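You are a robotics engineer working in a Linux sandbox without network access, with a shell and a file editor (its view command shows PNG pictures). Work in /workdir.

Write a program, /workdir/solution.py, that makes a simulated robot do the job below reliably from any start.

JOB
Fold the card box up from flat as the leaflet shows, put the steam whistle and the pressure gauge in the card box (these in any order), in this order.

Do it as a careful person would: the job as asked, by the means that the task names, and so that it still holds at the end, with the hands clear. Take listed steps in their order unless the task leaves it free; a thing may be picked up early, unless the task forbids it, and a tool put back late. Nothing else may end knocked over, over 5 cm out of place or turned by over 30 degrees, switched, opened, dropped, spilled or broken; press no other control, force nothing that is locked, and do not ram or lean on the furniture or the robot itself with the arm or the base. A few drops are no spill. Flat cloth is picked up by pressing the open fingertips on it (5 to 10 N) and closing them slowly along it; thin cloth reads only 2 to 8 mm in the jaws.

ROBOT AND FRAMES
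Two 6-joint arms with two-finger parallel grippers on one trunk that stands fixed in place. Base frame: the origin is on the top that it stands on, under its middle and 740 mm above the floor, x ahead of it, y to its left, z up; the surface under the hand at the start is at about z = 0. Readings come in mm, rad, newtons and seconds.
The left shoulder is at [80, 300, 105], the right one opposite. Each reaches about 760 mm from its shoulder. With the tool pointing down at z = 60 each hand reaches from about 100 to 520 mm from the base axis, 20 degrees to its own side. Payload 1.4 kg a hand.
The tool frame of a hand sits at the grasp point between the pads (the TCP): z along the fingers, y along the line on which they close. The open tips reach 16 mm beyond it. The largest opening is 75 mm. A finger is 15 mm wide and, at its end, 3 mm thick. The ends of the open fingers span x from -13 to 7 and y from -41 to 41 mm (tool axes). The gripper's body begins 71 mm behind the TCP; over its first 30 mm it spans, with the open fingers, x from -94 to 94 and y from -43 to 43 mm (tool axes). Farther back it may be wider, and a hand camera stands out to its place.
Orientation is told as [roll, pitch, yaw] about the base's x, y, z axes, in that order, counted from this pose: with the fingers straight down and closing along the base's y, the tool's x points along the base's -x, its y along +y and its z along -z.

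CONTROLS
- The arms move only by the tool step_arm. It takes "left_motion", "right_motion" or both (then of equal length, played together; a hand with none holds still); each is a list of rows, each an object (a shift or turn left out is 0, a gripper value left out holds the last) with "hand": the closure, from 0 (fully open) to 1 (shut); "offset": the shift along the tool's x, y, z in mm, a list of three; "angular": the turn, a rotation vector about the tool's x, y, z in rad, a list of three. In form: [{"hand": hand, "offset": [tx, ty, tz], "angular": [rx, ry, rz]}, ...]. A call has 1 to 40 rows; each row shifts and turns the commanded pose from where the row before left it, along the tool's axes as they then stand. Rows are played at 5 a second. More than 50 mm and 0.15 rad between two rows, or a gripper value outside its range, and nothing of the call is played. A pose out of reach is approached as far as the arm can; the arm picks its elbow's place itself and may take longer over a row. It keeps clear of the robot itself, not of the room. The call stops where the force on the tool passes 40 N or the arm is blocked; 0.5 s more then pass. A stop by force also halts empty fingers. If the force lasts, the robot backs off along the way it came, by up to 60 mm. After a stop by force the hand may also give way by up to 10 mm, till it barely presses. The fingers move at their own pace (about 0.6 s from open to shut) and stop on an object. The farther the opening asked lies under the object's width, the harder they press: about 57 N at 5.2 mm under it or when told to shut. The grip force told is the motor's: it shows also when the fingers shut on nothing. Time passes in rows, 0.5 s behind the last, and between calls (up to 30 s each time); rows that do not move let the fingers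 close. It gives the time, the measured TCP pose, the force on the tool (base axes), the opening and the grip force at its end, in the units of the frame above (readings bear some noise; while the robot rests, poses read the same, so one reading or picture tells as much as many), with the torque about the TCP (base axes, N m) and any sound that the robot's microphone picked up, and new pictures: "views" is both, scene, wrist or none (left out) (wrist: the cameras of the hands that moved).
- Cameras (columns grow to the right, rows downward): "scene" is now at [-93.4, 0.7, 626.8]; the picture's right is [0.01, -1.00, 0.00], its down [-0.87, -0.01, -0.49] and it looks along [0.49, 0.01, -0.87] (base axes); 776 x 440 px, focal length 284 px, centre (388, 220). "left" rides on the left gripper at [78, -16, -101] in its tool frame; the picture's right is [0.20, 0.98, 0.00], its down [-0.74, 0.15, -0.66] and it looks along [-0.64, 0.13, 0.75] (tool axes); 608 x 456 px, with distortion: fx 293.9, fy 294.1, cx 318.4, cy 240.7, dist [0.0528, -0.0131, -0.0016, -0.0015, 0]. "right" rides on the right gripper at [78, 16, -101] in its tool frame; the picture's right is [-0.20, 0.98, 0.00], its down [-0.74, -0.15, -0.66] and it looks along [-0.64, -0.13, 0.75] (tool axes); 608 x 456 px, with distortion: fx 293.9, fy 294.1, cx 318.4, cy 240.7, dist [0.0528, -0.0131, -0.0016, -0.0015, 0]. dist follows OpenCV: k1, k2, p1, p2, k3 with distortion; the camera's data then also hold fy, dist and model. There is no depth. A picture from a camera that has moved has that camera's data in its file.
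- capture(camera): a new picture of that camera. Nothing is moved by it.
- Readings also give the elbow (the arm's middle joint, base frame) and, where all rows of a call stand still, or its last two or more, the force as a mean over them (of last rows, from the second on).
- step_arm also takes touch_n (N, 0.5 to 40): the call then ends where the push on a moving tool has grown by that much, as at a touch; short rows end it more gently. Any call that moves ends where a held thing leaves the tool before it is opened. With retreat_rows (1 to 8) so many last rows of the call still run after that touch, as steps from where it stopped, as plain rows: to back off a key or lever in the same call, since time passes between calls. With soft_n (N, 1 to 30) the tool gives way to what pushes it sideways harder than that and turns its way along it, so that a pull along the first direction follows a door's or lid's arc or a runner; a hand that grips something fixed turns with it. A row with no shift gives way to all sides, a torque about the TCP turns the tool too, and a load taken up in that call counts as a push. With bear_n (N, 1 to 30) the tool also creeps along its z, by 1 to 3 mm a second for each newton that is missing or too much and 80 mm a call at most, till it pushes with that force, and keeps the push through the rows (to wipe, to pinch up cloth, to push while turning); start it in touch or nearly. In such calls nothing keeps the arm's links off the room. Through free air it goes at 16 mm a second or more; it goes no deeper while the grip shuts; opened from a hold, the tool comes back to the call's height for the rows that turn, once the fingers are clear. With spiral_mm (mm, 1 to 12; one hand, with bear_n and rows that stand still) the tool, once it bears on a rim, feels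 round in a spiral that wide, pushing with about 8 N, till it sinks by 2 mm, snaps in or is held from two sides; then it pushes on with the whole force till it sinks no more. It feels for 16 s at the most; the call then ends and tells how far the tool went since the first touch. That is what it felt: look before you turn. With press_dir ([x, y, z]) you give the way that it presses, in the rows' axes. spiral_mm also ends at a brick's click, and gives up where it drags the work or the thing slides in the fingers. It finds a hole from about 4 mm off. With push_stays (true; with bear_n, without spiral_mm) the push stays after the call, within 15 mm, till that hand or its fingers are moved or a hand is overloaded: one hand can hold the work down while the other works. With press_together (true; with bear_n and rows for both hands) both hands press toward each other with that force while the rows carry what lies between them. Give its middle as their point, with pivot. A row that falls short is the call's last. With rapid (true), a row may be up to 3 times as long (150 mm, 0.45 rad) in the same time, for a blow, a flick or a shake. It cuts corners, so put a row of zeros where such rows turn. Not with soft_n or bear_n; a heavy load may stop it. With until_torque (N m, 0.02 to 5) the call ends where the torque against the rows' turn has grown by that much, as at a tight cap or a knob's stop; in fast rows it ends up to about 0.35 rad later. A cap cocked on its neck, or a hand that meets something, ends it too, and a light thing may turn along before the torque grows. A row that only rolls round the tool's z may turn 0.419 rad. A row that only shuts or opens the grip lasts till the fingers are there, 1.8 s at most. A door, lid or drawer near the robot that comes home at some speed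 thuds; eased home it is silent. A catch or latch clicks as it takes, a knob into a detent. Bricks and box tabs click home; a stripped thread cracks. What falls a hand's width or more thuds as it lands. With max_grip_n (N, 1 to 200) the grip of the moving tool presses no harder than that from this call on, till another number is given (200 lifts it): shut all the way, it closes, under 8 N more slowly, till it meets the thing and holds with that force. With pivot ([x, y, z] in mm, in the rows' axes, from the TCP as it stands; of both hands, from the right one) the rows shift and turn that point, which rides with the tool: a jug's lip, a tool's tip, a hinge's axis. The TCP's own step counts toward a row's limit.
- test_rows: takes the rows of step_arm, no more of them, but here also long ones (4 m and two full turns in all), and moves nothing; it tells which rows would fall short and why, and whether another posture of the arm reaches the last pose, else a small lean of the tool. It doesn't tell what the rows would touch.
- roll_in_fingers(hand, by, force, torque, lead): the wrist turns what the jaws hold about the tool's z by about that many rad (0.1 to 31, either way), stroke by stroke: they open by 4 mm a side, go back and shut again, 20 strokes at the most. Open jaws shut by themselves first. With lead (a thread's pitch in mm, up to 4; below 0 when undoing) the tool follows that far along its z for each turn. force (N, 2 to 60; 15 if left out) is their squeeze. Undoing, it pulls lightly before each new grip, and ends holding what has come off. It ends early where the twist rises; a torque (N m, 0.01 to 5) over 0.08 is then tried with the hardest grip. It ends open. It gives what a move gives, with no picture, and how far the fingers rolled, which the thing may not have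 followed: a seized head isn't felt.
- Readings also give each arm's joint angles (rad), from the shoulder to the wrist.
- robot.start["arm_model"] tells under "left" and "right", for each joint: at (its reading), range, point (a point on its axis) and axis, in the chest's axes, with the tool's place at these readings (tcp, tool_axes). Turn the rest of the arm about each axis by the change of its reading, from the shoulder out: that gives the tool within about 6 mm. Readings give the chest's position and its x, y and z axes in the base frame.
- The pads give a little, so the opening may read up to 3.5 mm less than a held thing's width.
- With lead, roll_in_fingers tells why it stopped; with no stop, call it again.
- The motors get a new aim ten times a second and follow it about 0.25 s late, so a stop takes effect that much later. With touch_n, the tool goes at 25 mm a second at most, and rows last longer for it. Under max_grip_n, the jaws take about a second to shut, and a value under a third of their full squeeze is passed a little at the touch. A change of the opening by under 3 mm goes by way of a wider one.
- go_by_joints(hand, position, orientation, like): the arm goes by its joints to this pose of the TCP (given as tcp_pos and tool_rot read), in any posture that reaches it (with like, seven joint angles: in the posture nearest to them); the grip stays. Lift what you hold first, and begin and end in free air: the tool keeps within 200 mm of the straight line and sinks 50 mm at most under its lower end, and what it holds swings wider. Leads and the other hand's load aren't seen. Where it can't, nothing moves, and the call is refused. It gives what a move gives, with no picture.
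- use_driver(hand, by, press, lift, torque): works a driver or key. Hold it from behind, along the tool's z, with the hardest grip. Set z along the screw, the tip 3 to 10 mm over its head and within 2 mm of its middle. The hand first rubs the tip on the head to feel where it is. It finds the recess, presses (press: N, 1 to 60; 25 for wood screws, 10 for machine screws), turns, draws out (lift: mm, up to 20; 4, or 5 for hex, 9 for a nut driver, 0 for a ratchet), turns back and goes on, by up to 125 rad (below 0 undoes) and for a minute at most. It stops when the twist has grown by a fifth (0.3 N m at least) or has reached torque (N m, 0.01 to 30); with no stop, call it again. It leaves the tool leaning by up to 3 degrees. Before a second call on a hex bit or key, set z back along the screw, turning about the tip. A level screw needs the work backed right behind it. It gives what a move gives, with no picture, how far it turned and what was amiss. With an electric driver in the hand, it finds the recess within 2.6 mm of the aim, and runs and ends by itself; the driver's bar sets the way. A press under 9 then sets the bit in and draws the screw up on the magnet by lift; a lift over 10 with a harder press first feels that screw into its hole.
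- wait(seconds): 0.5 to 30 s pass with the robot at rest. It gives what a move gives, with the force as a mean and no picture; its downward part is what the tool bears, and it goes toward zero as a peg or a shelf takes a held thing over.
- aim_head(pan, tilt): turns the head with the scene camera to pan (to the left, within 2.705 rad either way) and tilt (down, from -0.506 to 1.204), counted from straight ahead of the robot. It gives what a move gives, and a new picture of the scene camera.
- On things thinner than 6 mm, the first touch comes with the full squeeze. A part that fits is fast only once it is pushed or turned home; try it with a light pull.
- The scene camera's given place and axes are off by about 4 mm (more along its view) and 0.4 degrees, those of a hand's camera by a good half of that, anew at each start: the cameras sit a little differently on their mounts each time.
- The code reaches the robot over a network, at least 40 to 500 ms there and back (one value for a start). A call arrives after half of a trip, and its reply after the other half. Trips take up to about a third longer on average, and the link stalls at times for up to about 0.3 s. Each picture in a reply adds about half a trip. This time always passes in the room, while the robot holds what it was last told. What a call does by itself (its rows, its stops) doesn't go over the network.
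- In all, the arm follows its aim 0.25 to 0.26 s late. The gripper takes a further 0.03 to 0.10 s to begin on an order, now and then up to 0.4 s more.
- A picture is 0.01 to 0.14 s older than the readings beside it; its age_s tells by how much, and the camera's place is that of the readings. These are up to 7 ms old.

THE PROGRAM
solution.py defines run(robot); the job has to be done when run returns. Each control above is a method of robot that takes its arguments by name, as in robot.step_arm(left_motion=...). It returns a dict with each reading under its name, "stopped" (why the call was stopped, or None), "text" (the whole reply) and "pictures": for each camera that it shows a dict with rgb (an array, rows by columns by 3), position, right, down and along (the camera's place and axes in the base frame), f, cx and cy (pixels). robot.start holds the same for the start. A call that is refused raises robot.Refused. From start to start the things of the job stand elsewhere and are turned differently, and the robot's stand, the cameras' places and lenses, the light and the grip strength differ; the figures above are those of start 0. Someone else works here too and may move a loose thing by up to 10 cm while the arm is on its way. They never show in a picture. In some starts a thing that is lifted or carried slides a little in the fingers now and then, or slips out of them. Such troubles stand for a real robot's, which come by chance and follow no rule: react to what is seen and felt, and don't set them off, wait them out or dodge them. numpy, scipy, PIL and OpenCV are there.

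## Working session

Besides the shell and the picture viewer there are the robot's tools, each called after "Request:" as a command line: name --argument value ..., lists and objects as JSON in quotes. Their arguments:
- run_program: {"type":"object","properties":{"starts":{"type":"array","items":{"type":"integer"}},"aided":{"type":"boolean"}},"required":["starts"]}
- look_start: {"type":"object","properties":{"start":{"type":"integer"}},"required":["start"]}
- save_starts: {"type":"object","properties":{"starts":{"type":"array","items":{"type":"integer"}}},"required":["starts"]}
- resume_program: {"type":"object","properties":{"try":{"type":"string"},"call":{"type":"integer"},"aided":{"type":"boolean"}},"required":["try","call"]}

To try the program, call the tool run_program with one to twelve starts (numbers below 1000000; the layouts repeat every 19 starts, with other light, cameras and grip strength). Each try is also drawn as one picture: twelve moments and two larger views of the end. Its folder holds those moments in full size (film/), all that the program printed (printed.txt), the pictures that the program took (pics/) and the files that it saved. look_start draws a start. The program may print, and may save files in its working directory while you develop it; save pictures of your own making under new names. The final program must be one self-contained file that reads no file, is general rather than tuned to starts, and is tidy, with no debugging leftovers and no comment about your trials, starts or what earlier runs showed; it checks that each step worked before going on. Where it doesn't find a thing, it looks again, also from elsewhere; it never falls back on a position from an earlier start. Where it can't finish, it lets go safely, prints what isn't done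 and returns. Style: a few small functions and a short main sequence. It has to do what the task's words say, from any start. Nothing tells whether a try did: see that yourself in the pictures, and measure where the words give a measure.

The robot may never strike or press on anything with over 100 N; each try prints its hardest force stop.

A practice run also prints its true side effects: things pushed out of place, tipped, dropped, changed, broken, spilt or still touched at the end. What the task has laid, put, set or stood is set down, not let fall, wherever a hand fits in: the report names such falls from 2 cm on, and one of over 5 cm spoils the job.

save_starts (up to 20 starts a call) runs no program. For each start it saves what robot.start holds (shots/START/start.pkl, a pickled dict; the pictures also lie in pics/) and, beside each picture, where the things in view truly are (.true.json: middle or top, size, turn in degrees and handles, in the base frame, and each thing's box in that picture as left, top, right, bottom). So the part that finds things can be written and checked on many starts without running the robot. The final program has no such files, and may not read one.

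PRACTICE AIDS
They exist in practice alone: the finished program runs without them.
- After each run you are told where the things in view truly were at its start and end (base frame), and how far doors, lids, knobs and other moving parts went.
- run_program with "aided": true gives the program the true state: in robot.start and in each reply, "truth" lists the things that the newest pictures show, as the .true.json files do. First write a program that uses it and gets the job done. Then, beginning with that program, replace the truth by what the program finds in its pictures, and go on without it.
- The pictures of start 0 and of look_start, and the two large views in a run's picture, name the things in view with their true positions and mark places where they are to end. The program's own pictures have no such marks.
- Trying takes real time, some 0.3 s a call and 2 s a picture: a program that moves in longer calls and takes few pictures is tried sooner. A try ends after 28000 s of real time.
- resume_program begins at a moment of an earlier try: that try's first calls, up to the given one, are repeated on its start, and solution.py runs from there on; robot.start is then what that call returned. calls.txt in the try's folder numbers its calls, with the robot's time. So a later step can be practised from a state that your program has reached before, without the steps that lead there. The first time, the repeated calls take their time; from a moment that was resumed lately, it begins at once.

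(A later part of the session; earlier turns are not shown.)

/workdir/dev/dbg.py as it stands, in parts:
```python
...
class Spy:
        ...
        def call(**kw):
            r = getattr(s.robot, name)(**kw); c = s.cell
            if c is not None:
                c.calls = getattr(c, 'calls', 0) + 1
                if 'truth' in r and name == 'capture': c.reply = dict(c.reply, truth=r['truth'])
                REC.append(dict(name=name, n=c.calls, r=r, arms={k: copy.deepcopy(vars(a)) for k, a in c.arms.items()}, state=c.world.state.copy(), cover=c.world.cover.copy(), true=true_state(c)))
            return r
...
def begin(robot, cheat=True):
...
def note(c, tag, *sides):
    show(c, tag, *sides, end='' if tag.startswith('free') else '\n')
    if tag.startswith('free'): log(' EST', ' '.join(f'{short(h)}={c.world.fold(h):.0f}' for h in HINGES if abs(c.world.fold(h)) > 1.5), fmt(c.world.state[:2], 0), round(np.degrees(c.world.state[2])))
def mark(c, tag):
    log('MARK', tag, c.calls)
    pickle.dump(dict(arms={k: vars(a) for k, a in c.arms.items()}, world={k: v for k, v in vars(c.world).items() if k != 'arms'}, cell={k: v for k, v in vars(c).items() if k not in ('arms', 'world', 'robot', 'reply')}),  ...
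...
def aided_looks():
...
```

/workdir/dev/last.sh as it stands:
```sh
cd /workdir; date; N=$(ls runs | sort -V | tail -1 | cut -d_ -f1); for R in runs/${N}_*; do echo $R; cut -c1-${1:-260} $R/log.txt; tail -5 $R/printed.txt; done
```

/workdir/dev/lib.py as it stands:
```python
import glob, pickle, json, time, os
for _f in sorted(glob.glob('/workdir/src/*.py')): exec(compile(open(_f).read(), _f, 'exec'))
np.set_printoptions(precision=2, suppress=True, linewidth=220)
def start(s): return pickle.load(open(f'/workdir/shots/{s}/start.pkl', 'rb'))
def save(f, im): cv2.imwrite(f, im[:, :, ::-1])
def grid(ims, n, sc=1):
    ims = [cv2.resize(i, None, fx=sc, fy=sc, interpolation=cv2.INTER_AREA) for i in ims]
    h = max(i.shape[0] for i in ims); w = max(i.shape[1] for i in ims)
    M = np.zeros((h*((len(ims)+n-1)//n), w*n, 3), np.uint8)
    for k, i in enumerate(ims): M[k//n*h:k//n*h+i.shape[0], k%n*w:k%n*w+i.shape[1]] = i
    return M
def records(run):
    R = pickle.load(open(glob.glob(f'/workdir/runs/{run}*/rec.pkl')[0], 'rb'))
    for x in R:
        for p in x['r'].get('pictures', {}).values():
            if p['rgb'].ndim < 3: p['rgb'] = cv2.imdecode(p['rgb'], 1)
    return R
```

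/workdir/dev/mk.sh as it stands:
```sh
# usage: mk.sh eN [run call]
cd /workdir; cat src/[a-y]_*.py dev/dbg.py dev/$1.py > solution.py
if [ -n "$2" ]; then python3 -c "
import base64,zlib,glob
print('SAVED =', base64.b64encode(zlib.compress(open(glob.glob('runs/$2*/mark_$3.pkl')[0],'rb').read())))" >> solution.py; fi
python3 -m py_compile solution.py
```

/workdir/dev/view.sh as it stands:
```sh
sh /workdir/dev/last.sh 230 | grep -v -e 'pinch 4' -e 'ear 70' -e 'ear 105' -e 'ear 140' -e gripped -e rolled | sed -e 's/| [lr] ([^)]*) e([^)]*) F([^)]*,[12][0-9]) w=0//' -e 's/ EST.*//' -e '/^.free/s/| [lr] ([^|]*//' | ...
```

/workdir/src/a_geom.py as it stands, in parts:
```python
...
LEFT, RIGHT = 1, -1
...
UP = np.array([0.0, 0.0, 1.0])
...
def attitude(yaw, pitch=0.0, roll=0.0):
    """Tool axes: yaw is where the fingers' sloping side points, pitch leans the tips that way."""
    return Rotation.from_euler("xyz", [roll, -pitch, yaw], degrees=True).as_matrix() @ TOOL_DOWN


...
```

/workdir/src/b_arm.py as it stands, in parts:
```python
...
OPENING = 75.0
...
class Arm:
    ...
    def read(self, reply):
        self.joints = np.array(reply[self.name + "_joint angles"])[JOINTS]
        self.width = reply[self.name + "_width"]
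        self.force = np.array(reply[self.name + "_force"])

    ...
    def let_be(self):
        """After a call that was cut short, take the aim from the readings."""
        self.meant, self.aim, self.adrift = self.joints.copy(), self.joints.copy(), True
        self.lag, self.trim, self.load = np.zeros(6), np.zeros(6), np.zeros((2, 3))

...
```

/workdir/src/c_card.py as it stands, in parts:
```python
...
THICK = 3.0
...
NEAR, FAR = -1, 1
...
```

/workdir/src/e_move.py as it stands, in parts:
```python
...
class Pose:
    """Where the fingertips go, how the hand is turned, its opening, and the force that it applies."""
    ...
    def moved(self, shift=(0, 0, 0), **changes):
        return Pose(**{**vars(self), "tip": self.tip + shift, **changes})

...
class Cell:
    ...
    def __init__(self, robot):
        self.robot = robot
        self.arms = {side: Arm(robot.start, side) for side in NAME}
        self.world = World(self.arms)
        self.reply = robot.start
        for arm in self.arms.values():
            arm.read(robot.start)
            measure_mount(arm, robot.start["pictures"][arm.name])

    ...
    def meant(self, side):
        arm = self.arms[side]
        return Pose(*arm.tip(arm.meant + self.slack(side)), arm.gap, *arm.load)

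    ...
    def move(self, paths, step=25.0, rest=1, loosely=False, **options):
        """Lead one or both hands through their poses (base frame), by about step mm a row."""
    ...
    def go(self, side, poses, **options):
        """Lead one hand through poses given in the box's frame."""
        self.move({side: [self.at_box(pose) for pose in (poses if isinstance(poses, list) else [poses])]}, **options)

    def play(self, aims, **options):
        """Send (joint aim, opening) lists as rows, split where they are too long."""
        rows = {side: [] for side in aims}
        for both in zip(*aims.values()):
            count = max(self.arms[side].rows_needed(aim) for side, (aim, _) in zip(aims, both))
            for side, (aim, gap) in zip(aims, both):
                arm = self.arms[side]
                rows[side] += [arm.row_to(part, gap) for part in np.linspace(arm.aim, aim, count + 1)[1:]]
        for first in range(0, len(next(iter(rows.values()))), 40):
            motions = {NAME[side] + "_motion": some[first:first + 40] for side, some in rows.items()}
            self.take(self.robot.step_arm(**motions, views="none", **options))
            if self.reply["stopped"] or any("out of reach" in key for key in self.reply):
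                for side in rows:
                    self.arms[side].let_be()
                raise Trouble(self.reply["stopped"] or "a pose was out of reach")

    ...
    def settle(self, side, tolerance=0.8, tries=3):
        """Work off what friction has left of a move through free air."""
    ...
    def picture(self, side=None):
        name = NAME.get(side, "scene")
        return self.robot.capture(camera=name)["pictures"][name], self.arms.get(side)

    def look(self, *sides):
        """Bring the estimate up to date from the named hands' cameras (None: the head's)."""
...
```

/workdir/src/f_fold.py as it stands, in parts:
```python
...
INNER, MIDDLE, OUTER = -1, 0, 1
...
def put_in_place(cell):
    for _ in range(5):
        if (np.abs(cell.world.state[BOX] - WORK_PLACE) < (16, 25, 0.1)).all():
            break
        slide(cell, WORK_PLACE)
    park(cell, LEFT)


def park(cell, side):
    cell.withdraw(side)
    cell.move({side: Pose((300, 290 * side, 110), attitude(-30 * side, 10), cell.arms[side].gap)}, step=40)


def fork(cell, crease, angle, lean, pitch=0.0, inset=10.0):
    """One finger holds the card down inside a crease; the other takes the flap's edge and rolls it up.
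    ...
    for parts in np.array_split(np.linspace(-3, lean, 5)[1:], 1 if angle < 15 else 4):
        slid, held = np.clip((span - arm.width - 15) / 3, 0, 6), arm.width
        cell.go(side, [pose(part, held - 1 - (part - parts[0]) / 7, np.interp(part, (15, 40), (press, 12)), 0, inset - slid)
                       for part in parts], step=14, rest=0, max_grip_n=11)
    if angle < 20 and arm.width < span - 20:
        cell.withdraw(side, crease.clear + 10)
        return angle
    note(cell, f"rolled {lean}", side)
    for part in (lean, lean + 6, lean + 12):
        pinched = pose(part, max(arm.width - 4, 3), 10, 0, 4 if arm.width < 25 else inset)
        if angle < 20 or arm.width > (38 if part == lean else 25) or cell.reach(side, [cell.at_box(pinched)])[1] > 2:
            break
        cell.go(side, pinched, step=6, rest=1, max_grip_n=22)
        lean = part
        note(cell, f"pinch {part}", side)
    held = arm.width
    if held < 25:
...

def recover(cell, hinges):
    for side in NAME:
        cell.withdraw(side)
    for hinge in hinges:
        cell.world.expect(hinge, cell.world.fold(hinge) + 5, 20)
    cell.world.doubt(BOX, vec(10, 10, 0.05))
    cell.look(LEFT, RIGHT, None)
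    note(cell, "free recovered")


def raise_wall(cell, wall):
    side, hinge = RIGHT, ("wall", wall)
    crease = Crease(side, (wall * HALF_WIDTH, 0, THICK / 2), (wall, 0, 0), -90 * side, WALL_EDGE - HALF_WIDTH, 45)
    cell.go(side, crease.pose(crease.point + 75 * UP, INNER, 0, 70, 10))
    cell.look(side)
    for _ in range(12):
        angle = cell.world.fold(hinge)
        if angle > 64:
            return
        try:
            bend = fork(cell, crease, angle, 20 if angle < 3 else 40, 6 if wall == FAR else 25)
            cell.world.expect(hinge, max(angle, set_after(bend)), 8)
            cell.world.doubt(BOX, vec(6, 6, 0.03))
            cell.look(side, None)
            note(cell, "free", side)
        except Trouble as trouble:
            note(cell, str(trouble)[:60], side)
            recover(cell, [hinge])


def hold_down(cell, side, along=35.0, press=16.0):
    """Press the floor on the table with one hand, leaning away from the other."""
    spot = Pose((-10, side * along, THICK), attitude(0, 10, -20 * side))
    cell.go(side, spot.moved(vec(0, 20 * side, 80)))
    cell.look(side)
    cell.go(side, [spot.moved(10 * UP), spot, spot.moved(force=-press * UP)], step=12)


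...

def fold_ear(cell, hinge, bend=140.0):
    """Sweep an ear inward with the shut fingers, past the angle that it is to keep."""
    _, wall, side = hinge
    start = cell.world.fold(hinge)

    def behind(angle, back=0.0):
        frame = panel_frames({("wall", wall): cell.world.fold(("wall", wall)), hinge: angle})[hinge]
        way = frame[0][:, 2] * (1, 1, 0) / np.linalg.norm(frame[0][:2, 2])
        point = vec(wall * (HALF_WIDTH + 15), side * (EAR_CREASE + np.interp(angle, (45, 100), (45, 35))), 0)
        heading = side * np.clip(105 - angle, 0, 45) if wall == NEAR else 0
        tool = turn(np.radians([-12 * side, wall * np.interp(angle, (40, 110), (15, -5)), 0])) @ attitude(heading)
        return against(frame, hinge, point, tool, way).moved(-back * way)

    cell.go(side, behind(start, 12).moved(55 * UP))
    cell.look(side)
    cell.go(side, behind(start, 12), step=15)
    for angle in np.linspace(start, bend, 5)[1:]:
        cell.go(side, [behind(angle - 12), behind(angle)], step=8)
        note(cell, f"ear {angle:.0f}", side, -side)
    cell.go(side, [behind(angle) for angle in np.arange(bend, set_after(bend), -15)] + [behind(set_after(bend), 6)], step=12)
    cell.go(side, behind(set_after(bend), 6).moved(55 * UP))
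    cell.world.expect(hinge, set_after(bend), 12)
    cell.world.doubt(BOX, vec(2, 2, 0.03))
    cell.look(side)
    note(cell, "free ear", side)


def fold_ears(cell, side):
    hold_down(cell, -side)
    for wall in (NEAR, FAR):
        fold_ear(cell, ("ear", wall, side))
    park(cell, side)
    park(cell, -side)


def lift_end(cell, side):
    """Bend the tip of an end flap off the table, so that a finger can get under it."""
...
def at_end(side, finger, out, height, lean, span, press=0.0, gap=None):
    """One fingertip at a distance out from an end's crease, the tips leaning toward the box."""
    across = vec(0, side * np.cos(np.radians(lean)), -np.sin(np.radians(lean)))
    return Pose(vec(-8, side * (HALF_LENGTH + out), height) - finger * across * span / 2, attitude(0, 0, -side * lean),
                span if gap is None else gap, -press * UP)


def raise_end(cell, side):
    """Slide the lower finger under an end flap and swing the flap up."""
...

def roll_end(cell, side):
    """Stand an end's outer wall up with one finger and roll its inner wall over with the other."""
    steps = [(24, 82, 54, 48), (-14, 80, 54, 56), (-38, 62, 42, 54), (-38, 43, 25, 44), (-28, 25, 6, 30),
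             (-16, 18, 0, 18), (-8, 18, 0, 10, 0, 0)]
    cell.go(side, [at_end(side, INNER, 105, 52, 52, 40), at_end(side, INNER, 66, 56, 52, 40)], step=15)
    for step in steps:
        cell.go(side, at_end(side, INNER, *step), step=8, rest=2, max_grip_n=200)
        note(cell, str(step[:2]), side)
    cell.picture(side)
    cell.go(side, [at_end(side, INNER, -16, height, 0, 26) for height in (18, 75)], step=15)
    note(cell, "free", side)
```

View /workdir/runs/027_start0/film.png

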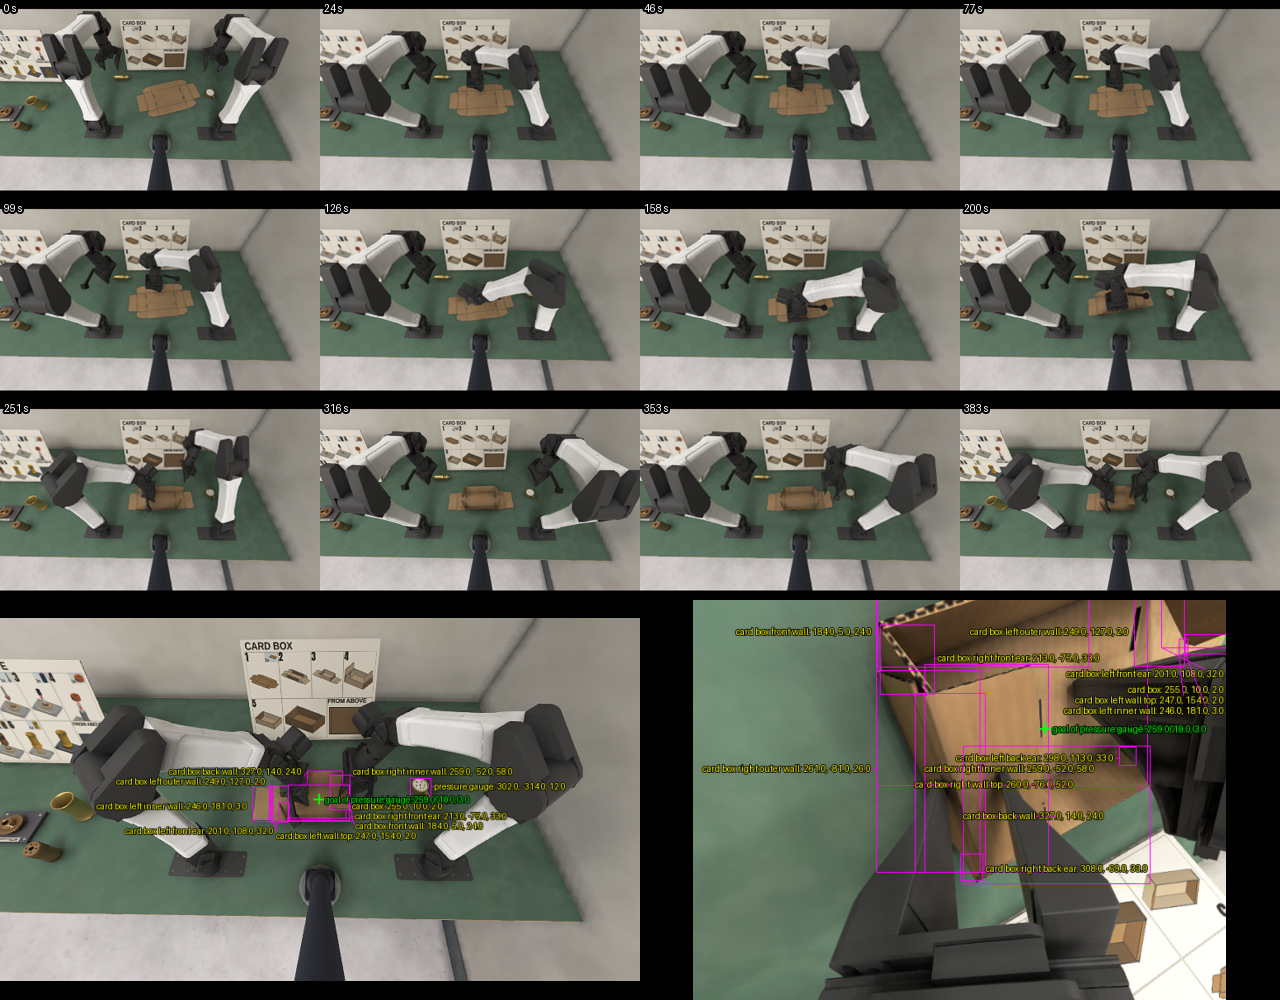

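```bash
cd /workdir
python3 - <<'E'
s=open('src/f_fold.py').read()
s=s.replace('''def recover(cell, hinges):''','''def lay_over(cell, crease, angle, bend, pitch):
    """One finger holds the floor down; the other lays a standing wall far over it."""
    side, inset = crease.side, min(47.0, 66 - crease.flap * np.cos(np.radians(angle)))
    foot = crease.point - inset * crease.out + UP * THICK / 2

    def pose(out, height, press=0.0):
        lean, span = np.degrees(np.arctan2(height - THICK, out + inset)), np.hypot(height - THICK, out + inset)
        return crease.pose(foot + UP * lean / 25, INNER, lean, min(span, OPENING), np.interp(lean, (0, 35), (6, pitch)), -press * UP)

    def behind(angle, press):
        radius = np.interp(angle, (90, 160), (30, 33))
        out, height = radius * np.cos(np.radians(angle - 3)), radius * np.sin(np.radians(angle - 3)) + THICK / 2
        return pose(out + np.interp(angle, (90, 130), (12, 0)), height, press).moved(torque=(0, 0, 0))

    wide = OPENING - inset
    cell.go(side, [pose(wide, THICK).moved(60 * UP), pose(wide, THICK).moved(15 * UP)])
    cell.look(side)
    cell.go(side, pose(wide, THICK).moved(4 * UP), step=5)
    cell.settle(side)
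    way = [pose(wide, THICK, 12), pose(wide - 8, 20, 14), behind(90, 16), behind(110, 18), behind(130, 20), behind(145, 22)]
    cell.go(side, [pose(wide, THICK)] + way[:4], step=6, max_grip_n=30)
    note(cell, "laying", side)
    cell.go(side, way[4:] + [behind(bend, 24)], step=4, rest=5)
    note(cell, "laid", side)
    cell.go(side, way[::-1] + [pose(wide, THICK), pose(wide, THICK).moved(60 * UP)], step=15)
    return bend


def recover(cell, hinges):''')
s=s.replace('''        if angle > 64:
            return
        try:
            bend = fork(cell, crease, angle, 20 if angle < 3 else 40, 6 if wall == FAR else 25)
''','''        if angle > 81:
            return
        try:
            if angle > 56:
                bend = lay_over(cell, crease, angle, 160, 6 if wall == FAR else 22)
            else:
                bend = fork(cell, crease, angle, 22 if angle < 3 else 40, 6 if wall == FAR else 25, 10 if angle < 3 else 15)
''')
s=s.replace("    for part in (lean, lean + 6, lean + 12):","    for part in (lean, lean + 6):")
s=s.replace("def fold_ear(cell, hinge, bend=140.0)","def fold_ear(cell, hinge, bend=158.0)")
s=s.replace("wall * np.interp(angle, (40, 110), (15, -5)), 0]))","wall * np.interp(angle, (40, 150), (15, -5 if wall == NEAR else -20)), 0]))")
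s=s.replace('''    for angle in np.linspace(start, bend, 5)[1:]:
        cell.go(side, [behind(angle - 12), behind(angle)], step=8)
        note(cell, f"ear {angle:.0f}", side, -side)
''','''    cell.go(side, [behind(angle) for angle in np.linspace(start, bend, 12)], step=8, rest=3)
    note(cell, "ear", side)
''')
open('src/f_fold.py','w').write(s)
s=open('src/e_move.py').read()
s=s.replace('''                for side in rows:
                    self.arms[side].let_be()
''','''                for arm in self.arms.values():
                    arm.let_be()
''')
open('src/e_move.py','w').write(s)
E
cat > dev/e16.py <<'E'
def main(robot):
    c = begin(robot); aided_looks()
    put_in_place(c)
    raise_wall(c, FAR); raise_wall(c, NEAR); park(c, RIGHT); put_in_place(c); park(c, RIGHT); mark(c, 'walls')
    fold_ears(c, RIGHT); fold_ears(c, LEFT); c.look(None); mark(c, 'ears')
    for side in (RIGHT, LEFT):
        lift_end(c, side)
        c.go(side, Pose((0, 200 * side, 70), attitude(0, 10), 36)); mark(c, 'lifted')
        hold_down(c, -side); raise_end(c, side); mark(c, 'raised'); roll_end(c, side); park(c, side); park(c, -side); c.look(None); note(c, 'free done')
E
sed -i "s/-e 'pinch 4' -e 'ear 70' -e 'ear 105' -e 'ear 140' -e gripped -e rolled/-e 'pinch 40' -e gripped -e rolled -e '^.under' -e '^.in]'/; s/-e 's\/ EST/-e 's\/ !!taken:\/\/' -e 's\/ EST/" dev/view.sh
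sh dev/mk.sh e16
```

```text
(no output)
```

Request:
run_program --starts '[0]' --aided true

```text
start 0: the program ran to its end; ended at 427 s after 280 calls; force stops 0; side effects: kit box is still touched; kit box right side is still touched; kit box right inner is still touched; picture: runs/028_start0/film.png
truly, at the start (base frame, mm): card box middle [286.0, -50.0, 2.0], turned -73.0 degrees; steam whistle middle [429.0, 269.0, 14.0], turned 179.0 degrees; card box inside top [290.0, -49.0, 3.0], turned -73.0 degrees; pressure gauge middle [302.0, -314.0, 12.0], turned -52.0 degrees; card box right inner wall middle [335.0, -214.0, 2.0], turned to 0.0 degrees (shut 90.0, open 0.0); card box right wall top middle [327.0, -189.0, 2.0], turned to 0.0 degrees (shut 90.0, open 0.0); card box right outer wall middle [319.0, -162.0, 2.0], turned to 0.0 degrees (shut 90.0, open 0.0); card box right back ear middle [400.0, -138.0, 2.0], turned to 0.0 degrees (shut 90.0, open 0.0); card box right front ear middle [238.0, -186.0, 2.0], turned to 0.0 degrees (shut 90.0, open 0.0); card box left back ear middle [333.0, 86.0, 2.0], turned to 0.0 degrees (shut 90.0, open 0.0); card box left inner wall middle [237.0, 115.0, 2.0], turned to 0.0 degrees (shut 90.0, open 0.0); card box left wall top middle [244.0, 89.0, 2.0], turned to 0.0 degrees (shut 90.0, open 0.0); card box back wall middle [368.0, -25.0, 2.0], turned to 0.0 degrees (shut 90.0, open 0.0); card box left outer wall middle [252.0, 63.0, 2.0], turned to 0.0 degrees (shut 90.0, open 0.0); card box front wall middle [204.0, -74.0, 2.0], turned to 0.0 degrees (shut 90.0, open 0.0); box leaflet middle [605.0, 37.0, 133.0], turned -88.0 degrees
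truly, at the end (base frame, mm): card box middle [258.0, 13.0, 2.0], turned -88.0 degrees; steam whistle middle [429.0, 269.0, 14.0], turned 179.0 degrees; card box inside top [262.0, 13.0, 3.0], turned -88.0 degrees; pressure gauge middle [302.0, -314.0, 12.0], turned -52.0 degrees; card box right wall top middle [261.0, -78.0, 52.0], turned to 41.1 degrees (shut 90.0, open 0.0); card box right inner wall middle [260.0, -55.0, 43.0], turned to 77.8 degrees (shut 90.0, open 0.0); card box right outer wall middle [261.0, -81.0, 26.0], turned to 90.0 degrees (shut 90.0, open 0.0); card box right front ear middle [221.0, -77.0, 30.0], turned to 92.7 degrees (shut 90.0, open 0.0); card box right back ear middle [301.0, -74.0, 30.0], turned to 92.9 degrees (shut 90.0, open 0.0); card box left front ear middle [213.0, 107.0, 29.0], turned to 76.8 degrees (shut 90.0, open 0.0); card box front wall middle [191.0, 10.0, 25.0], turned to 77.5 degrees (shut 90.0, open 0.0); card box left back ear middle [295.0, 110.0, 30.0], turned to 78.3 degrees (shut 90.0, open 0.0); card box left outer wall middle [253.0, 130.0, 2.0], turned to 0.9 degrees (shut 90.0, open 0.0); card box back wall middle [324.0, 15.0, 25.0], turned to 77.3 degrees (shut 90.0, open 0.0); card box left wall top middle [252.0, 157.0, 2.0], turned to 0.2 degrees (shut 90.0, open 0.0); card box left inner wall middle [251.0, 184.0, 3.0], turned to 0.0 degrees (shut 90.0, open 0.0)
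truly, parts that move: card box right inner wall turns from 90 (shut) to 0 (open) degrees: 0 at the start, -0.5 to 77.8 on the way, 77.8 at the end; card box right wall top turns from 90 (shut) to 0 (open) degrees: 0 at the start, 0 to 56.4 on the way, 41.1 at the end; card box right outer wall turns from 90 (shut) to 0 (open) degrees: 0 at the start, -0.3 to 93.8 on the way, 90 at the end; card box right back ear turns from 90 (shut) to 0 (open) degrees: 0 at the start, -19 to 150.8 on the way, 92.9 at the end; card box right front ear turns from 90 (shut) to 0 (open) degrees: 0 at the start, -24.6 to 149.7 on the way, 92.7 at the end; card box left back ear turns from 90 (shut) to 0 (open) degrees: 0 at the start, -19 to 149.9 on the way, 78.3 at the end; card box left inner wall turns from 90 (shut) to 0 (open) degrees: 0 at the start, 0 to 0.1 on the way, 0 at the end; card box left wall top turns from 90 (shut) to 0 (open) degrees: 0 at the start, 0 to 0.3 on the way, 0.2 at the end
```

```bash
sh /workdir/dev/view.sh
```

```text
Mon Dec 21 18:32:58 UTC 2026
runs/028_start0
[free slid] 16s #15 | r (-38,-83,83) e(1,-1,-1) F(-0,0,-1) w=0 |  box=269,-5,2,-86,0
[free] 36s #29 | F=5 box=270,-4,2,-85,0
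[free] 51s #40 | F=22 box=259,-3,2,-85,0
[free] 73s #56 | F=28 box=245,-2,2,-83,0
[free] 92s #71 | F=42 box=225,-3,2,-80,0
[pinch 46] 112s #86 | r (56,-3,3) e(-2,-3,-1) F(0,-0,13) w=3 | F=132 box=224,-4,2,-79,0
[free] 116s #89 | F=72 box=222,-4,2,-79,0
[laying] 124s #94 | r (39,-2,15) e(2,-2,-3) F(4,-1,15) w=52 | F=104 box=223,-4,2,-79,0
[laid] 128s #95 | r (28,-4,9) e(5,-4,-2) F(-0,-1,21) w=21 | F=144 efl=-16 efr=-16 box=221,-3,2,-80,0
[free] 133s #98 | F=80 efl=-3 efr=-3 box=220,-3,2,-80,0
[laying] 141s #102 | r (37,-4,16) e(1,-4,-3) F(4,-1,17) w=52 | F=106 efl=-3 efr=-3 box=221,-3,2,-80,0
[laid] 144s #103 | r (28,-6,10) e(5,-6,-0) F(0,-1,21) w=21 | F=146 efl=-19 efr=-19 box=221,-3,2,-80,0
[free] 149s #106 | F=84 efl=-4 efr=-4 box=221,-3,2,-80,0
[free] 170s #122 | N=8 F=83 efl=-4 box=219,-3,2,-80,0
[free] 188s #136 | N=26 F=83 efl=-4 box=227,-2,2,-79,0
[pinch 46] 209s #151 | r (-58,5,8) e(4,5,1) F(-1,1,12) w=2 | N=133 F=83 efl=-4 box=228,-2,2,-79,0
[free] 213s #154 | N=71 F=83 efl=-4 efr=-4 box=228,-2,2,-79,0
[laying] 221s #158 | r (-38,2,20) e(-1,2,2) F(-4,-0,18) w=52 | N=107 F=83 efl=-4 efr=-4 box=228,-2,2,-79,0
[laid] 224s #159 | r (-34,2,13) e(-11,2,3) F(-0,1,23) w=21 | N=144 F=83 enl=-21 efl=-4 enr=-21 efr=-4 box=228,-2,2,-79,0
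[free] 229s #162 | N=80 F=83 enl=-4 efl=-4 enr=-4 efr=-4 box=229,-2,2,-79,0
[laying] 239s #169 | r (-38,3,20) e(-2,3,2) F(-4,1,19) w=51 | N=107 F=83 enl=-4 efl=-4 enr=-4 efr=-4 box=228,-2,2,-79,0
[laid] 242s #170 | r (-30,4,14) e(-7,4,4) F(1,-0,24) w=21 | N=148 F=83 enl=-24 efl=-4 enr=-24 efr=-4 box=228,-2,2,-79,0
[free] 247s #173 | N=84 F=83 enl=-8 efl=-4 enr=-8 efr=-4 box=229,-2,2,-79,0
[free slid] 269s #192 | r (10,-100,82) e(-2,0,-1) F(0,0,-1) w=0 | N=84 F=83 enl=-8 efl=-4 enr=-8 efr=-4 box=261,0,2,-88,0
MARK walls 194
[ear] 293s #201 | r (-43,-63,16) e(-0,-2,-3) F(-1,-2,0) w=0 | N=82 F=83 enl=-8 efl=-4 enr=150 efr=-4 box=261,0,2,-88,0
[free ear] 296s #204 | N=80 F=83 enl=-8 efl=-4 enr=79 efr=-4 box=261,0,2,-88,0
[ear] 306s #208 | r (38,-65,15) e(-4,-4,-3) F(1,-2,1) w=0 | N=80 F=81 enl=-8 efl=-4 enr=79 efr=151 box=261,0,2,-88,0
[free ear] 310s #211 | N=80 F=75 enl=-8 efl=-4 enr=79 efr=80 box=261,0,2,-88,0
[ear] 336s #221 | l (-42,65,17) e(1,4,-2) F(0,1,0) w=0 | N=79 F=75 enl=146 efl=-4 enr=79 efr=80 box=261,0,2,-88,0
[free ear] 339s #224 | N=79 F=75 enl=77 efl=-4 enr=79 efr=80 box=261,0,2,-88,0
[ear] 349s #228 | l (46,67,18) e(-2,8,-2) F(-1,2,2) w=0 | N=79 F=75 enl=77 efl=150 enr=79 efr=80 box=261,0,2,-88,0
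[free ear] 353s #231 | N=79 F=74 enl=77 efl=79 enr=79 efr=80 box=262,0,2,-88,0
MARK ears 235
[free] 378s #248 | N=78 F=77 enl=77 efl=79 enr=78 efr=80 ir=6 box=260,6,2,-88,0
[free] 395s #262 | N=78 F=78 enl=77 efl=78 enr=78 efr=80 ir=12 box=258,12,2,-88,0
MARK lifted 263
[up] 413s #271 | r (-7,-89,96) e(1,-1,-4) F(-0,-2,0) w=37 | N=78 F=78 enl=77 efl=78 enr=85 efr=85 or=74 tr=8 ir=24 box=258,12,2,-88,0
[free] 416s #274 | N=78 F=78 enl=77 efl=78 enr=79 efr=80 or=34 tr=2 ir=14 box=258,12,2,-88,0
MARK raised 274
[(24, 82)] 420s #276 | r (-8,-132,58) e(-0,-1,-5) F(2,-1,0) w=47 | N=78 F=78 enl=77 efl=78 enr=83 efr=83 or=68 tr=4 ir=17 box=258,12,2,-88,0
[(-14, 80)] 422s #277 | r (-8,-95,56) e(0,0,-1) F(2,-2,1) w=56 | N=78 F=78 enl=77 efl=78 enr=91 efr=91 or=91 tr=8 ir=23 box=258,12,2,-88,0
[(-38, 62)] 424s #278 | r (-8,-76,43) e(-0,-1,-0) F(-1,-3,2) w=54 | N=78 F=78 enl=77 efl=78 enr=108 efr=108 or=94 tr=37 ir=33 box=258,12,2,-88,0
[(-38, 43)] 426s #279 | r (-8,-78,38) e(-0,-2,4) F(-0,-2,3) w=44 | N=78 F=78 enl=77 efl=78 enr=107 efr=108 or=94 tr=56 ir=37 box=258,12,2,-88,0
EXC Trouble('stopped in row 5 (right hand): the held thing left the tool; the commanded pose is now the measured one') [('run', 1006), ('main', 1036), ('roll_end', 943), ('go', 580), ('move', 575), ('play', 596)] hold_down(c, -sid
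```

```bash
cd /workdir; cat > /tmp/t1.py <<'E'
exec(open('/workdir/dev/lib.py').read())
R=records('028')
for x in R[-3:]:
    r=x['r']; print({k:r[k] for k in r if 'force' in k or 'tcp' in k or 'width' in k})
print(R[-1]['r']['text'][:900])
E
python3 /tmp/t1.py
```

```text
{'left_tcp_pos': [239.0, 55.7, 19.1], 'left_force': [0.2, 2.6, 20.7], 'left_mean force': [-0.72, 1.59, 20.53], 'left_width': 0.0, 'left_grasp_force': 42.7, 'right_tcp_pos': [254.5, -74.5, 57.1], 'right_force': [-0.8, -3.3, 2.4], 'right_mean force': [-0.66, -3.14, 1.58], 'right_width': 54.1, 'right_grasp_force': 0.1}
{'left_tcp_pos': [239.0, 55.8, 19.1], 'left_force': [-1.7, 2.3, 20.4], 'left_mean force': [-0.79, 1.88, 20.74], 'left_width': 0.0, 'left_grasp_force': 42.7, 'right_tcp_pos': [252.9, -73.0, 53.9], 'right_force': [-0.1, -2.5, 3.1], 'right_mean force': [-0.45, -4.17, 3.57], 'right_width': 44.1, 'right_grasp_force': 0.0}
{'left_tcp_pos': [240.1, 53.7, 21.7], 'left_force': [0.0, 2.3, 5.6], 'left_width': 0.0, 'left_grasp_force': 42.8, 'right_tcp_pos': [253.0, -78.3, 54.0], 'right_force': [0.8, -1.9, -1.1], 'right_width': 31.7, 'right_grasp_force': 2.2}
clock: 427.3
left_tcp_pos: [240.1, 53.7, 21.7]
left_tool_rot: [-0.36, -0.146, 0.049]
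left_force: [0.0, 2.3, 5.6]
left_ft_torque: [0.02, 0.03, -0.04]
left_width: 0.0
left_grasp_force: 42.8
left_joint angles: [0.756, 0.01, 0.0, 2.286, 0.483, 1.424, 0.805]
left_elbow: [75.6, 280.5, 370.0]
right_tcp_pos: [253.0, -78.3, 54.0]
right_tool_rot: [0.216, 0.05, 0.044]
right_force: [0.8, -1.9, -1.1]
right_ft_torque: [-0.01, -0.03, 0.0]
right_width: 31.7
right_grasp_force: 2.2
right_joint angles: [0.651, 0.168, 0.0, 1.957, 0.934, 1.365, 0.621]
right_elbow: [107.5, -260.3, 367.1]
right joints allow a turn about the tool's z of: [1.396, -2.793]
chest position: [-0.0, -0.0, 104.9]
chest axes: [[1.0, 0.0, 0.0], [0.0, 1.0, 0.0], [0.0, 0.0, 1.0]]
head pan, tilt: [0.01, 1.058]
stopped in row 5 (right hand): the held thing left the tool; the commanded pose is now the measured one
```

```bash
cd /workdir
python3 - <<'E'
s=open('src/e_move.py').read()
s=s.replace('''    def play(self, aims, **options):''','''    def push(self, side, pose, **options):
        """Go to a pose in the box's frame, and on again when the card springing in the fingers ends the call."""
        other = self.meant(-side)
        for _ in range(4):
            try:
                return self.go(side, pose, **options)
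            except Trouble as trouble:
                note(self, str(trouble)[:50], side)
                if "held thing" not in str(trouble):
                    raise
                self.move({-side: other})

    def play(self, aims, **options):''')
open('src/e_move.py','w').write(s)
s=open('src/f_fold.py').read()
a=s.index('def roll_end(')
s=s[:a]+'''def roll_end(cell, side):
    """Stand an end's outer wall up with one finger and roll its inner wall over with the other."""
    steps = [(-14, 80, 54, 56), (-38, 62, 42, 54, 1), (-40, 43, 25, 46, 4), (-36, 28, 10, 39, 5), (-27, 20, 3, 29, 4),
             (-17, 16, 0, 19, 3), (-9, 14, 0, 11, 2, 0)]
    cell.go(side, [at_end(side, INNER, *step) for step in ((105, 52, 52, 40), (66, 56, 52, 40), (24, 82, 54, 48))], step=15, max_grip_n=200)
    for step in steps:
        cell.push(side, at_end(side, INNER, *step), step=8, rest=2)
        note(cell, str(step[:2]), side)
    cell.picture(side)
    cell.push(side, at_end(side, INNER, -9, 14, 0, 11, 12, 0), rest=3)
    note(cell, "down", side)
    cell.push(side, at_end(side, INNER, -9, 14, 0, 11, 0, 0))
    cell.push(side, at_end(side, INNER, -16, 14, 0, 26), rest=3)
    note(cell, "open", side)
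    cell.go(side, at_end(side, INNER, -16, 75, 0, 26), step=15)
    note(cell, "free", side)
    cell.picture(side)
'''
open('src/f_fold.py','w').write(s)
E
cat > dev/e17.py <<'E'
def main(robot):
    c = begin(robot); aided_looks(); c.look(None); note(c, 'free start')
    roll_end(c, RIGHT)
E
sh dev/mk.sh e17 028 274
```

```text
(no output)
```

Request:
resume_program --try "028_start0" --call 274 --aided true

```text
start 0: the program ran to its end; ended at 414 s after 2 calls; force stops 0; side effects: kit box is still touched; kit box left back ear is still touched; picture: runs/029_start0/film.png
truly, at the start (base frame, mm): card box middle [286.0, -50.0, 2.0], turned -73.0 degrees; steam whistle middle [429.0, 269.0, 14.0], turned 179.0 degrees; card box inside top [290.0, -49.0, 3.0], turned -73.0 degrees; pressure gauge middle [302.0, -314.0, 12.0], turned -52.0 degrees; card box right inner wall middle [335.0, -214.0, 2.0], turned to 0.0 degrees (shut 90.0, open 0.0); card box right wall top middle [327.0, -189.0, 2.0], turned to 0.0 degrees (shut 90.0, open 0.0); card box right outer wall middle [319.0, -162.0, 2.0], turned to 0.0 degrees (shut 90.0, open 0.0); card box right back ear middle [400.0, -138.0, 2.0], turned to 0.0 degrees (shut 90.0, open 0.0); card box right front ear middle [238.0, -186.0, 2.0], turned to 0.0 degrees (shut 90.0, open 0.0); card box left back ear middle [333.0, 86.0, 2.0], turned to 0.0 degrees (shut 90.0, open 0.0); card box left inner wall middle [237.0, 115.0, 2.0], turned to 0.0 degrees (shut 90.0, open 0.0); card box left wall top middle [244.0, 89.0, 2.0], turned to 0.0 degrees (shut 90.0, open 0.0); card box back wall middle [368.0, -25.0, 2.0], turned to 0.0 degrees (shut 90.0, open 0.0); card box left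 outer wall middle [252.0, 63.0, 2.0], turned to 0.0 degrees (shut 90.0, open 0.0); card box front wall middle [204.0, -74.0, 2.0], turned to 0.0 degrees (shut 90.0, open 0.0); box leaflet middle [605.0, 37.0, 133.0], turned -88.0 degrees
truly, at the end (base frame, mm): card box middle [184.0, -17.0, 2.0], turned -96.0 degrees; steam whistle middle [429.0, 269.0, 14.0], turned 179.0 degrees; card box inside top [188.0, -18.0, 3.0], turned -96.0 degrees; pressure gauge middle [302.0, -314.0, 12.0], turned -52.0 degrees; card box left outer wall middle [197.0, 99.0, 2.0], turned to 0.3 degrees (shut 90.0, open 0.0); card box back wall middle [257.0, -25.0, 23.0], turned to 61.4 degrees (shut 90.0, open 0.0); card box left wall top middle [200.0, 127.0, 2.0], turned to 0.2 degrees (shut 90.0, open 0.0); card box right back ear middle [244.0, -141.0, 22.0], turned to -0.1 degrees (shut 90.0, open 0.0); card box left inner wall middle [203.0, 153.0, 2.0], turned to 0.0 degrees (shut 90.0, open 0.0); card box right inner wall middle [166.0, -188.0, 2.0], turned to -0.0 degrees (shut 90.0, open 0.0); card box right wall top middle [169.0, -161.0, 2.0], turned to 0.0 degrees (shut 90.0, open 0.0); card box right outer wall middle [172.0, -134.0, 2.0], turned to 0.0 degrees (shut 90.0, open 0.0); card box left front ear middle [113.0, 108.0, 2.0], turned to 0.4 degrees (shut 90.0, open 0.0); card box front wall middle [99.0, -8.0, 2.0], turned to 0.3 degrees (shut 90.0, open 0.0); card box right front ear middle [88.0, -124.0, 2.0], turned to 0.3 degrees (shut 90.0, open 0.0); box leaflet middle [605.0, 37.0, 133.0], turned -88.0 degrees
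truly, parts that move: card box right inner wall turns from 90 (shut) to 0 (open) degrees: 0 at the start, 0 to 0 on the way, -0 at the end; card box right wall top turns from 90 (shut) to 0 (open) degrees: 0 at the start, 0 to 0.1 on the way, 0 at the end; card box right outer wall turns from 90 (shut) to 0 (open) degrees: 0 at the start, 0 to 0.5 on the way, 0 at the end; card box right back ear turns from 90 (shut) to 0 (open) degrees: 0 at the start, -13.1 to 0.4 on the way, -0.1 at the end; card box right front ear turns from 90 (shut) to 0 (open) degrees: 0 at the start, 0 to 0.4 on the way, 0.3 at the end; card box left back ear turns from 90 (shut) to 0 (open) degrees: 0 at the start, -13.1 to 0.4 on the way, -1.8 at the end; card box left inner wall turns from 90 (shut) to 0 (open) degrees: 0 at the start, 0 to 0 on the way, 0 at the end; card box left wall top turns from 90 (shut) to 0 (open) degrees: 0 at the start, 0 to 0.3 on the way, 0.2 at the end
```

```bash
sh /workdir/dev/last.sh 230 | sed -e 's/ EST.*//'
```

```text
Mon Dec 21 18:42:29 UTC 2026
runs/029_start0
[free start] 412s #275 | F=61 box=184,-17,2,-96,0 !!taken:
EXC Trouble('a pose was out of reach') [('run', 1024), ('main', 1048), ('roll_end', 953), ('go', 580), ('move', 575), ('play', 608)] roll_end(c, RIGHT)
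```

```bash
cd /workdir; sed -i 's/20 if angle < 3 else 40, 6 if wall == FAR else 25, 10 if angle < 3 else 15/XX/; s/22 if angle < 3 else 40, 6 if wall == FAR else 25, 10 if angle < 3 else 15)/22 if angle < 3 else 40, 6 if wall == FAR else 25)/' src/f_fold.py; sed -i 's/angle, 160, 6 if wall/angle, 168, 6 if wall/' src/f_fold.py; sh dev/mk.sh e16
```

```text
(no output)
```

Request:
run_program --starts '[0]' --aided true

```text
start 0: the program ran to its end; ended at 415 s after 279 calls; force stops 1, the hardest at 40 N; side effects: kit box is still touched; kit box right side is still touched; kit box right inner is still touched; picture: runs/030_start0/film.png
truly, at the start (base frame, mm): card box middle [286.0, -50.0, 2.0], turned -73.0 degrees; steam whistle middle [429.0, 269.0, 14.0], turned 179.0 degrees; card box inside top [290.0, -49.0, 3.0], turned -73.0 degrees; pressure gauge middle [302.0, -314.0, 12.0], turned -52.0 degrees; card box right inner wall middle [335.0, -214.0, 2.0], turned to 0.0 degrees (shut 90.0, open 0.0); card box right wall top middle [327.0, -189.0, 2.0], turned to 0.0 degrees (shut 90.0, open 0.0); card box right outer wall middle [319.0, -162.0, 2.0], turned to 0.0 degrees (shut 90.0, open 0.0); card box right back ear middle [400.0, -138.0, 2.0], turned to 0.0 degrees (shut 90.0, open 0.0); card box right front ear middle [238.0, -186.0, 2.0], turned to 0.0 degrees (shut 90.0, open 0.0); card box left back ear middle [333.0, 86.0, 2.0], turned to 0.0 degrees (shut 90.0, open 0.0); card box left inner wall middle [237.0, 115.0, 2.0], turned to 0.0 degrees (shut 90.0, open 0.0); card box left wall top middle [244.0, 89.0, 2.0], turned to 0.0 degrees (shut 90.0, open 0.0); card box back wall middle [368.0,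 -25.0, 2.0], turned to 0.0 degrees (shut 90.0, open 0.0); card box left outer wall middle [252.0, 63.0, 2.0], turned to 0.0 degrees (shut 90.0, open 0.0); card box front wall middle [204.0, -74.0, 2.0], turned to 0.0 degrees (shut 90.0, open 0.0); box leaflet middle [605.0, 37.0, 133.0], turned -88.0 degrees
truly, at the end (base frame, mm): card box middle [256.0, 9.0, 2.0], turned -87.0 degrees; steam whistle middle [429.0, 269.0, 14.0], turned 179.0 degrees; card box inside top [260.0, 9.0, 3.0], turned -87.0 degrees; pressure gauge middle [302.0, -314.0, 12.0], turned -52.0 degrees; card box right inner wall middle [259.0, -61.0, 41.0], turned to 94.7 degrees (shut 90.0, open 0.0); card box right wall top middle [260.0, -82.0, 53.0], turned to 31.2 degrees (shut 90.0, open 0.0); card box right outer wall middle [261.0, -84.0, 26.0], turned to 90.9 degrees (shut 90.0, open 0.0); card box right front ear middle [219.0, -82.0, 30.0], turned to 93.2 degrees (shut 90.0, open 0.0); card box right back ear middle [301.0, -77.0, 30.0], turned to 93.1 degrees (shut 90.0, open 0.0); card box left front ear middle [209.0, 103.0, 30.0], turned to 76.9 degrees (shut 90.0, open 0.0); card box front wall middle [189.0, 5.0, 25.0], turned to 76.1 degrees (shut 90.0, open 0.0); card box left back ear middle [292.0, 106.0, 30.0], turned to 78.7 degrees (shut 90.0, open 0.0); card box left outer wall middle [250.0, 126.0, 2.0], turned to 0.0 degrees (shut 90.0, open 0.0); card box back wall middle [323.0, 12.0, 25.0], turned to 77.1 degrees (shut 90.0, open 0.0); card box left wall top middle [248.0, 153.0, 2.0], turned to 0.2 degrees (shut 90.0, open 0.0); card box left inner wall middle [247.0, 180.0, 2.0], turned to 0.0 degrees (shut 90.0, open 0.0)
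truly, parts that move: card box right inner wall turns from 90 (shut) to 0 (open) degrees: 0 at the start, -0.6 to 94.8 on the way, 94.7 at the end; card box right wall top turns from 90 (shut) to 0 (open) degrees: 0 at the start, -0.1 to 44.5 on the way, 31.2 at the end; card box right outer wall turns from 90 (shut) to 0 (open) degrees: 0 at the start, -0.2 to 94.2 on the way, 90.9 at the end; card box right back ear turns from 90 (shut) to 0 (open) degrees: 0 at the start, -13.7 to 148.2 on the way, 93.1 at the end; card box right front ear turns from 90 (shut) to 0 (open) degrees: 0 at the start, -20.9 to 144.1 on the way, 93.2 at the end; card box left back ear turns from 90 (shut) to 0 (open) degrees: 0 at the start, -13.7 to 149.7 on the way, 78.7 at the end; card box left inner wall turns from 90 (shut) to 0 (open) degrees: 0 at the start, 0 to 0.1 on the way, 0 at the end; card box left wall top turns from 90 (shut) to 0 (open) degrees: 0 at the start, 0 to 0.2 on the way, 0.2 at the end
```

```bash
sh /workdir/dev/view.sh | grep -v -e laying -e '^.ear]' | sed -e 's/ box=[0-9,-]*$//'
```

```text
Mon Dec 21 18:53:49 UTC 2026
runs/030_start0
[free slid] 15s #15 | r (-36,-84,84) e(1,-2,-1) F(-0,0,-0) w=0 | 
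[free] 37s #32 | F=6
[free] 53s #43 | F=18
[free] 72s #58 | F=28
[free] 94s #74 | F=36
[pinch 46] 109s #86 | r (62,-5,5) e(1,-5,-1) F(4,-0,14) w=13 | F=117
[free] 113s #89 | F=63
[laid] 127s #96 | r (33,-4,6) e(9,-4,-2) F(0,-1,20) w=16 | F=142 efl=-11 efr=-11
[free] 132s #99 | F=78
[laid] 144s #105 | r (34,-4,7) e(12,-4,-0) F(0,-1,20) w=17 | F=143 efl=-14 efr=-14
[stopped in row 5 (right hand): the force on the tool passed ] 146s #106 | r (45,-3,23) e(0,0,0) F(-0,-1,2) w=44 | F=97
[free recovered] 151s #112 | F=83
[free] 172s #128 | N=9 F=82
[free] 190s #142 | N=25 F=82
[pinch 46] 210s #156 | r (-57,4,8) e(4,4,1) F(-3,1,12) w=2 | N=134 F=82
[free] 214s #159 | N=72 F=82
[laid] 229s #167 | r (-34,2,14) e(-12,2,6) F(0,0,24) w=18 | N=146 F=82 enl=-21 enr=-21
[free] 234s #170 | N=82 F=82 enl=-6 enr=-6
[free slid] 255s #189 | r (16,-100,83) e(-1,0,-0) F(1,-0,-0) w=0 | N=82 F=82 enl=-6 enr=-6
MARK walls 191
[free ear] 283s #201 | N=78 F=82 enl=-6 enr=76
[free ear] 296s #208 | N=78 F=76 enl=-6 enr=76 efr=78
[free ear] 325s #221 | N=77 F=76 enl=77 enr=76 efr=78
[free ear] 338s #228 | N=77 F=76 enl=77 efl=79 enr=76 efr=78
MARK ears 232
[free] 365s #247 | N=77 F=78 enl=77 efl=79 enr=75 efr=78 ir=8
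[free] 383s #261 | N=77 F=80 enl=77 efl=79 enr=75 efr=78 ir=15
MARK lifted 262
[up] 401s #270 | r (-7,-93,98) e(1,-5,-2) F(-0,-1,-1) w=37 | N=76 F=78 enl=77 efl=79 enr=82 efr=83 or=68 tr=9 ir=30
[free] 403s #273 | N=76 F=78 enl=77 efl=79 enr=76 efr=78 or=31 tr=2 ir=18
MARK raised 273
[(-14, 80)] 408s #275 | r (-8,-98,58) e(0,-3,1) F(1,-1,1) w=56 | N=76 F=77 enl=77 efl=79 enr=88 efr=88 or=86 tr=8 ir=28
[(-38, 62)] 410s #276 | r (-8,-79,44) e(-0,-4,0) F(-2,-2,2) w=54 | N=75 F=77 enl=77 efl=79 enr=106 efr=110 or=94 tr=28 ir=41
[(-40, 43)] 412s #277 | r (-7,-78,35) e(1,-4,1) F(-1,-3,4) w=46 | N=76 F=77 enl=77 efl=79 enr=102 efr=104 or=93 tr=44 ir=55
[stopped in row 6 (right hand): the held thing left] 414s #278 | r (-7,-80,27) e(0,0,0) F(2,-1,1) w=39 | N=76 F=77 enl=77 efl=79 enr=93 efr=93 or=91 tr=31 ir=95
EXC Trouble('stopped in row 1 (right hand): the held thing left the tool; the commanded pose is now the measured one') [('run', 1024), ('main', 1054), ('roll_end', 955), ('push', 592), ('move', 575), ('play', 608)] hold_down(c, -s
```

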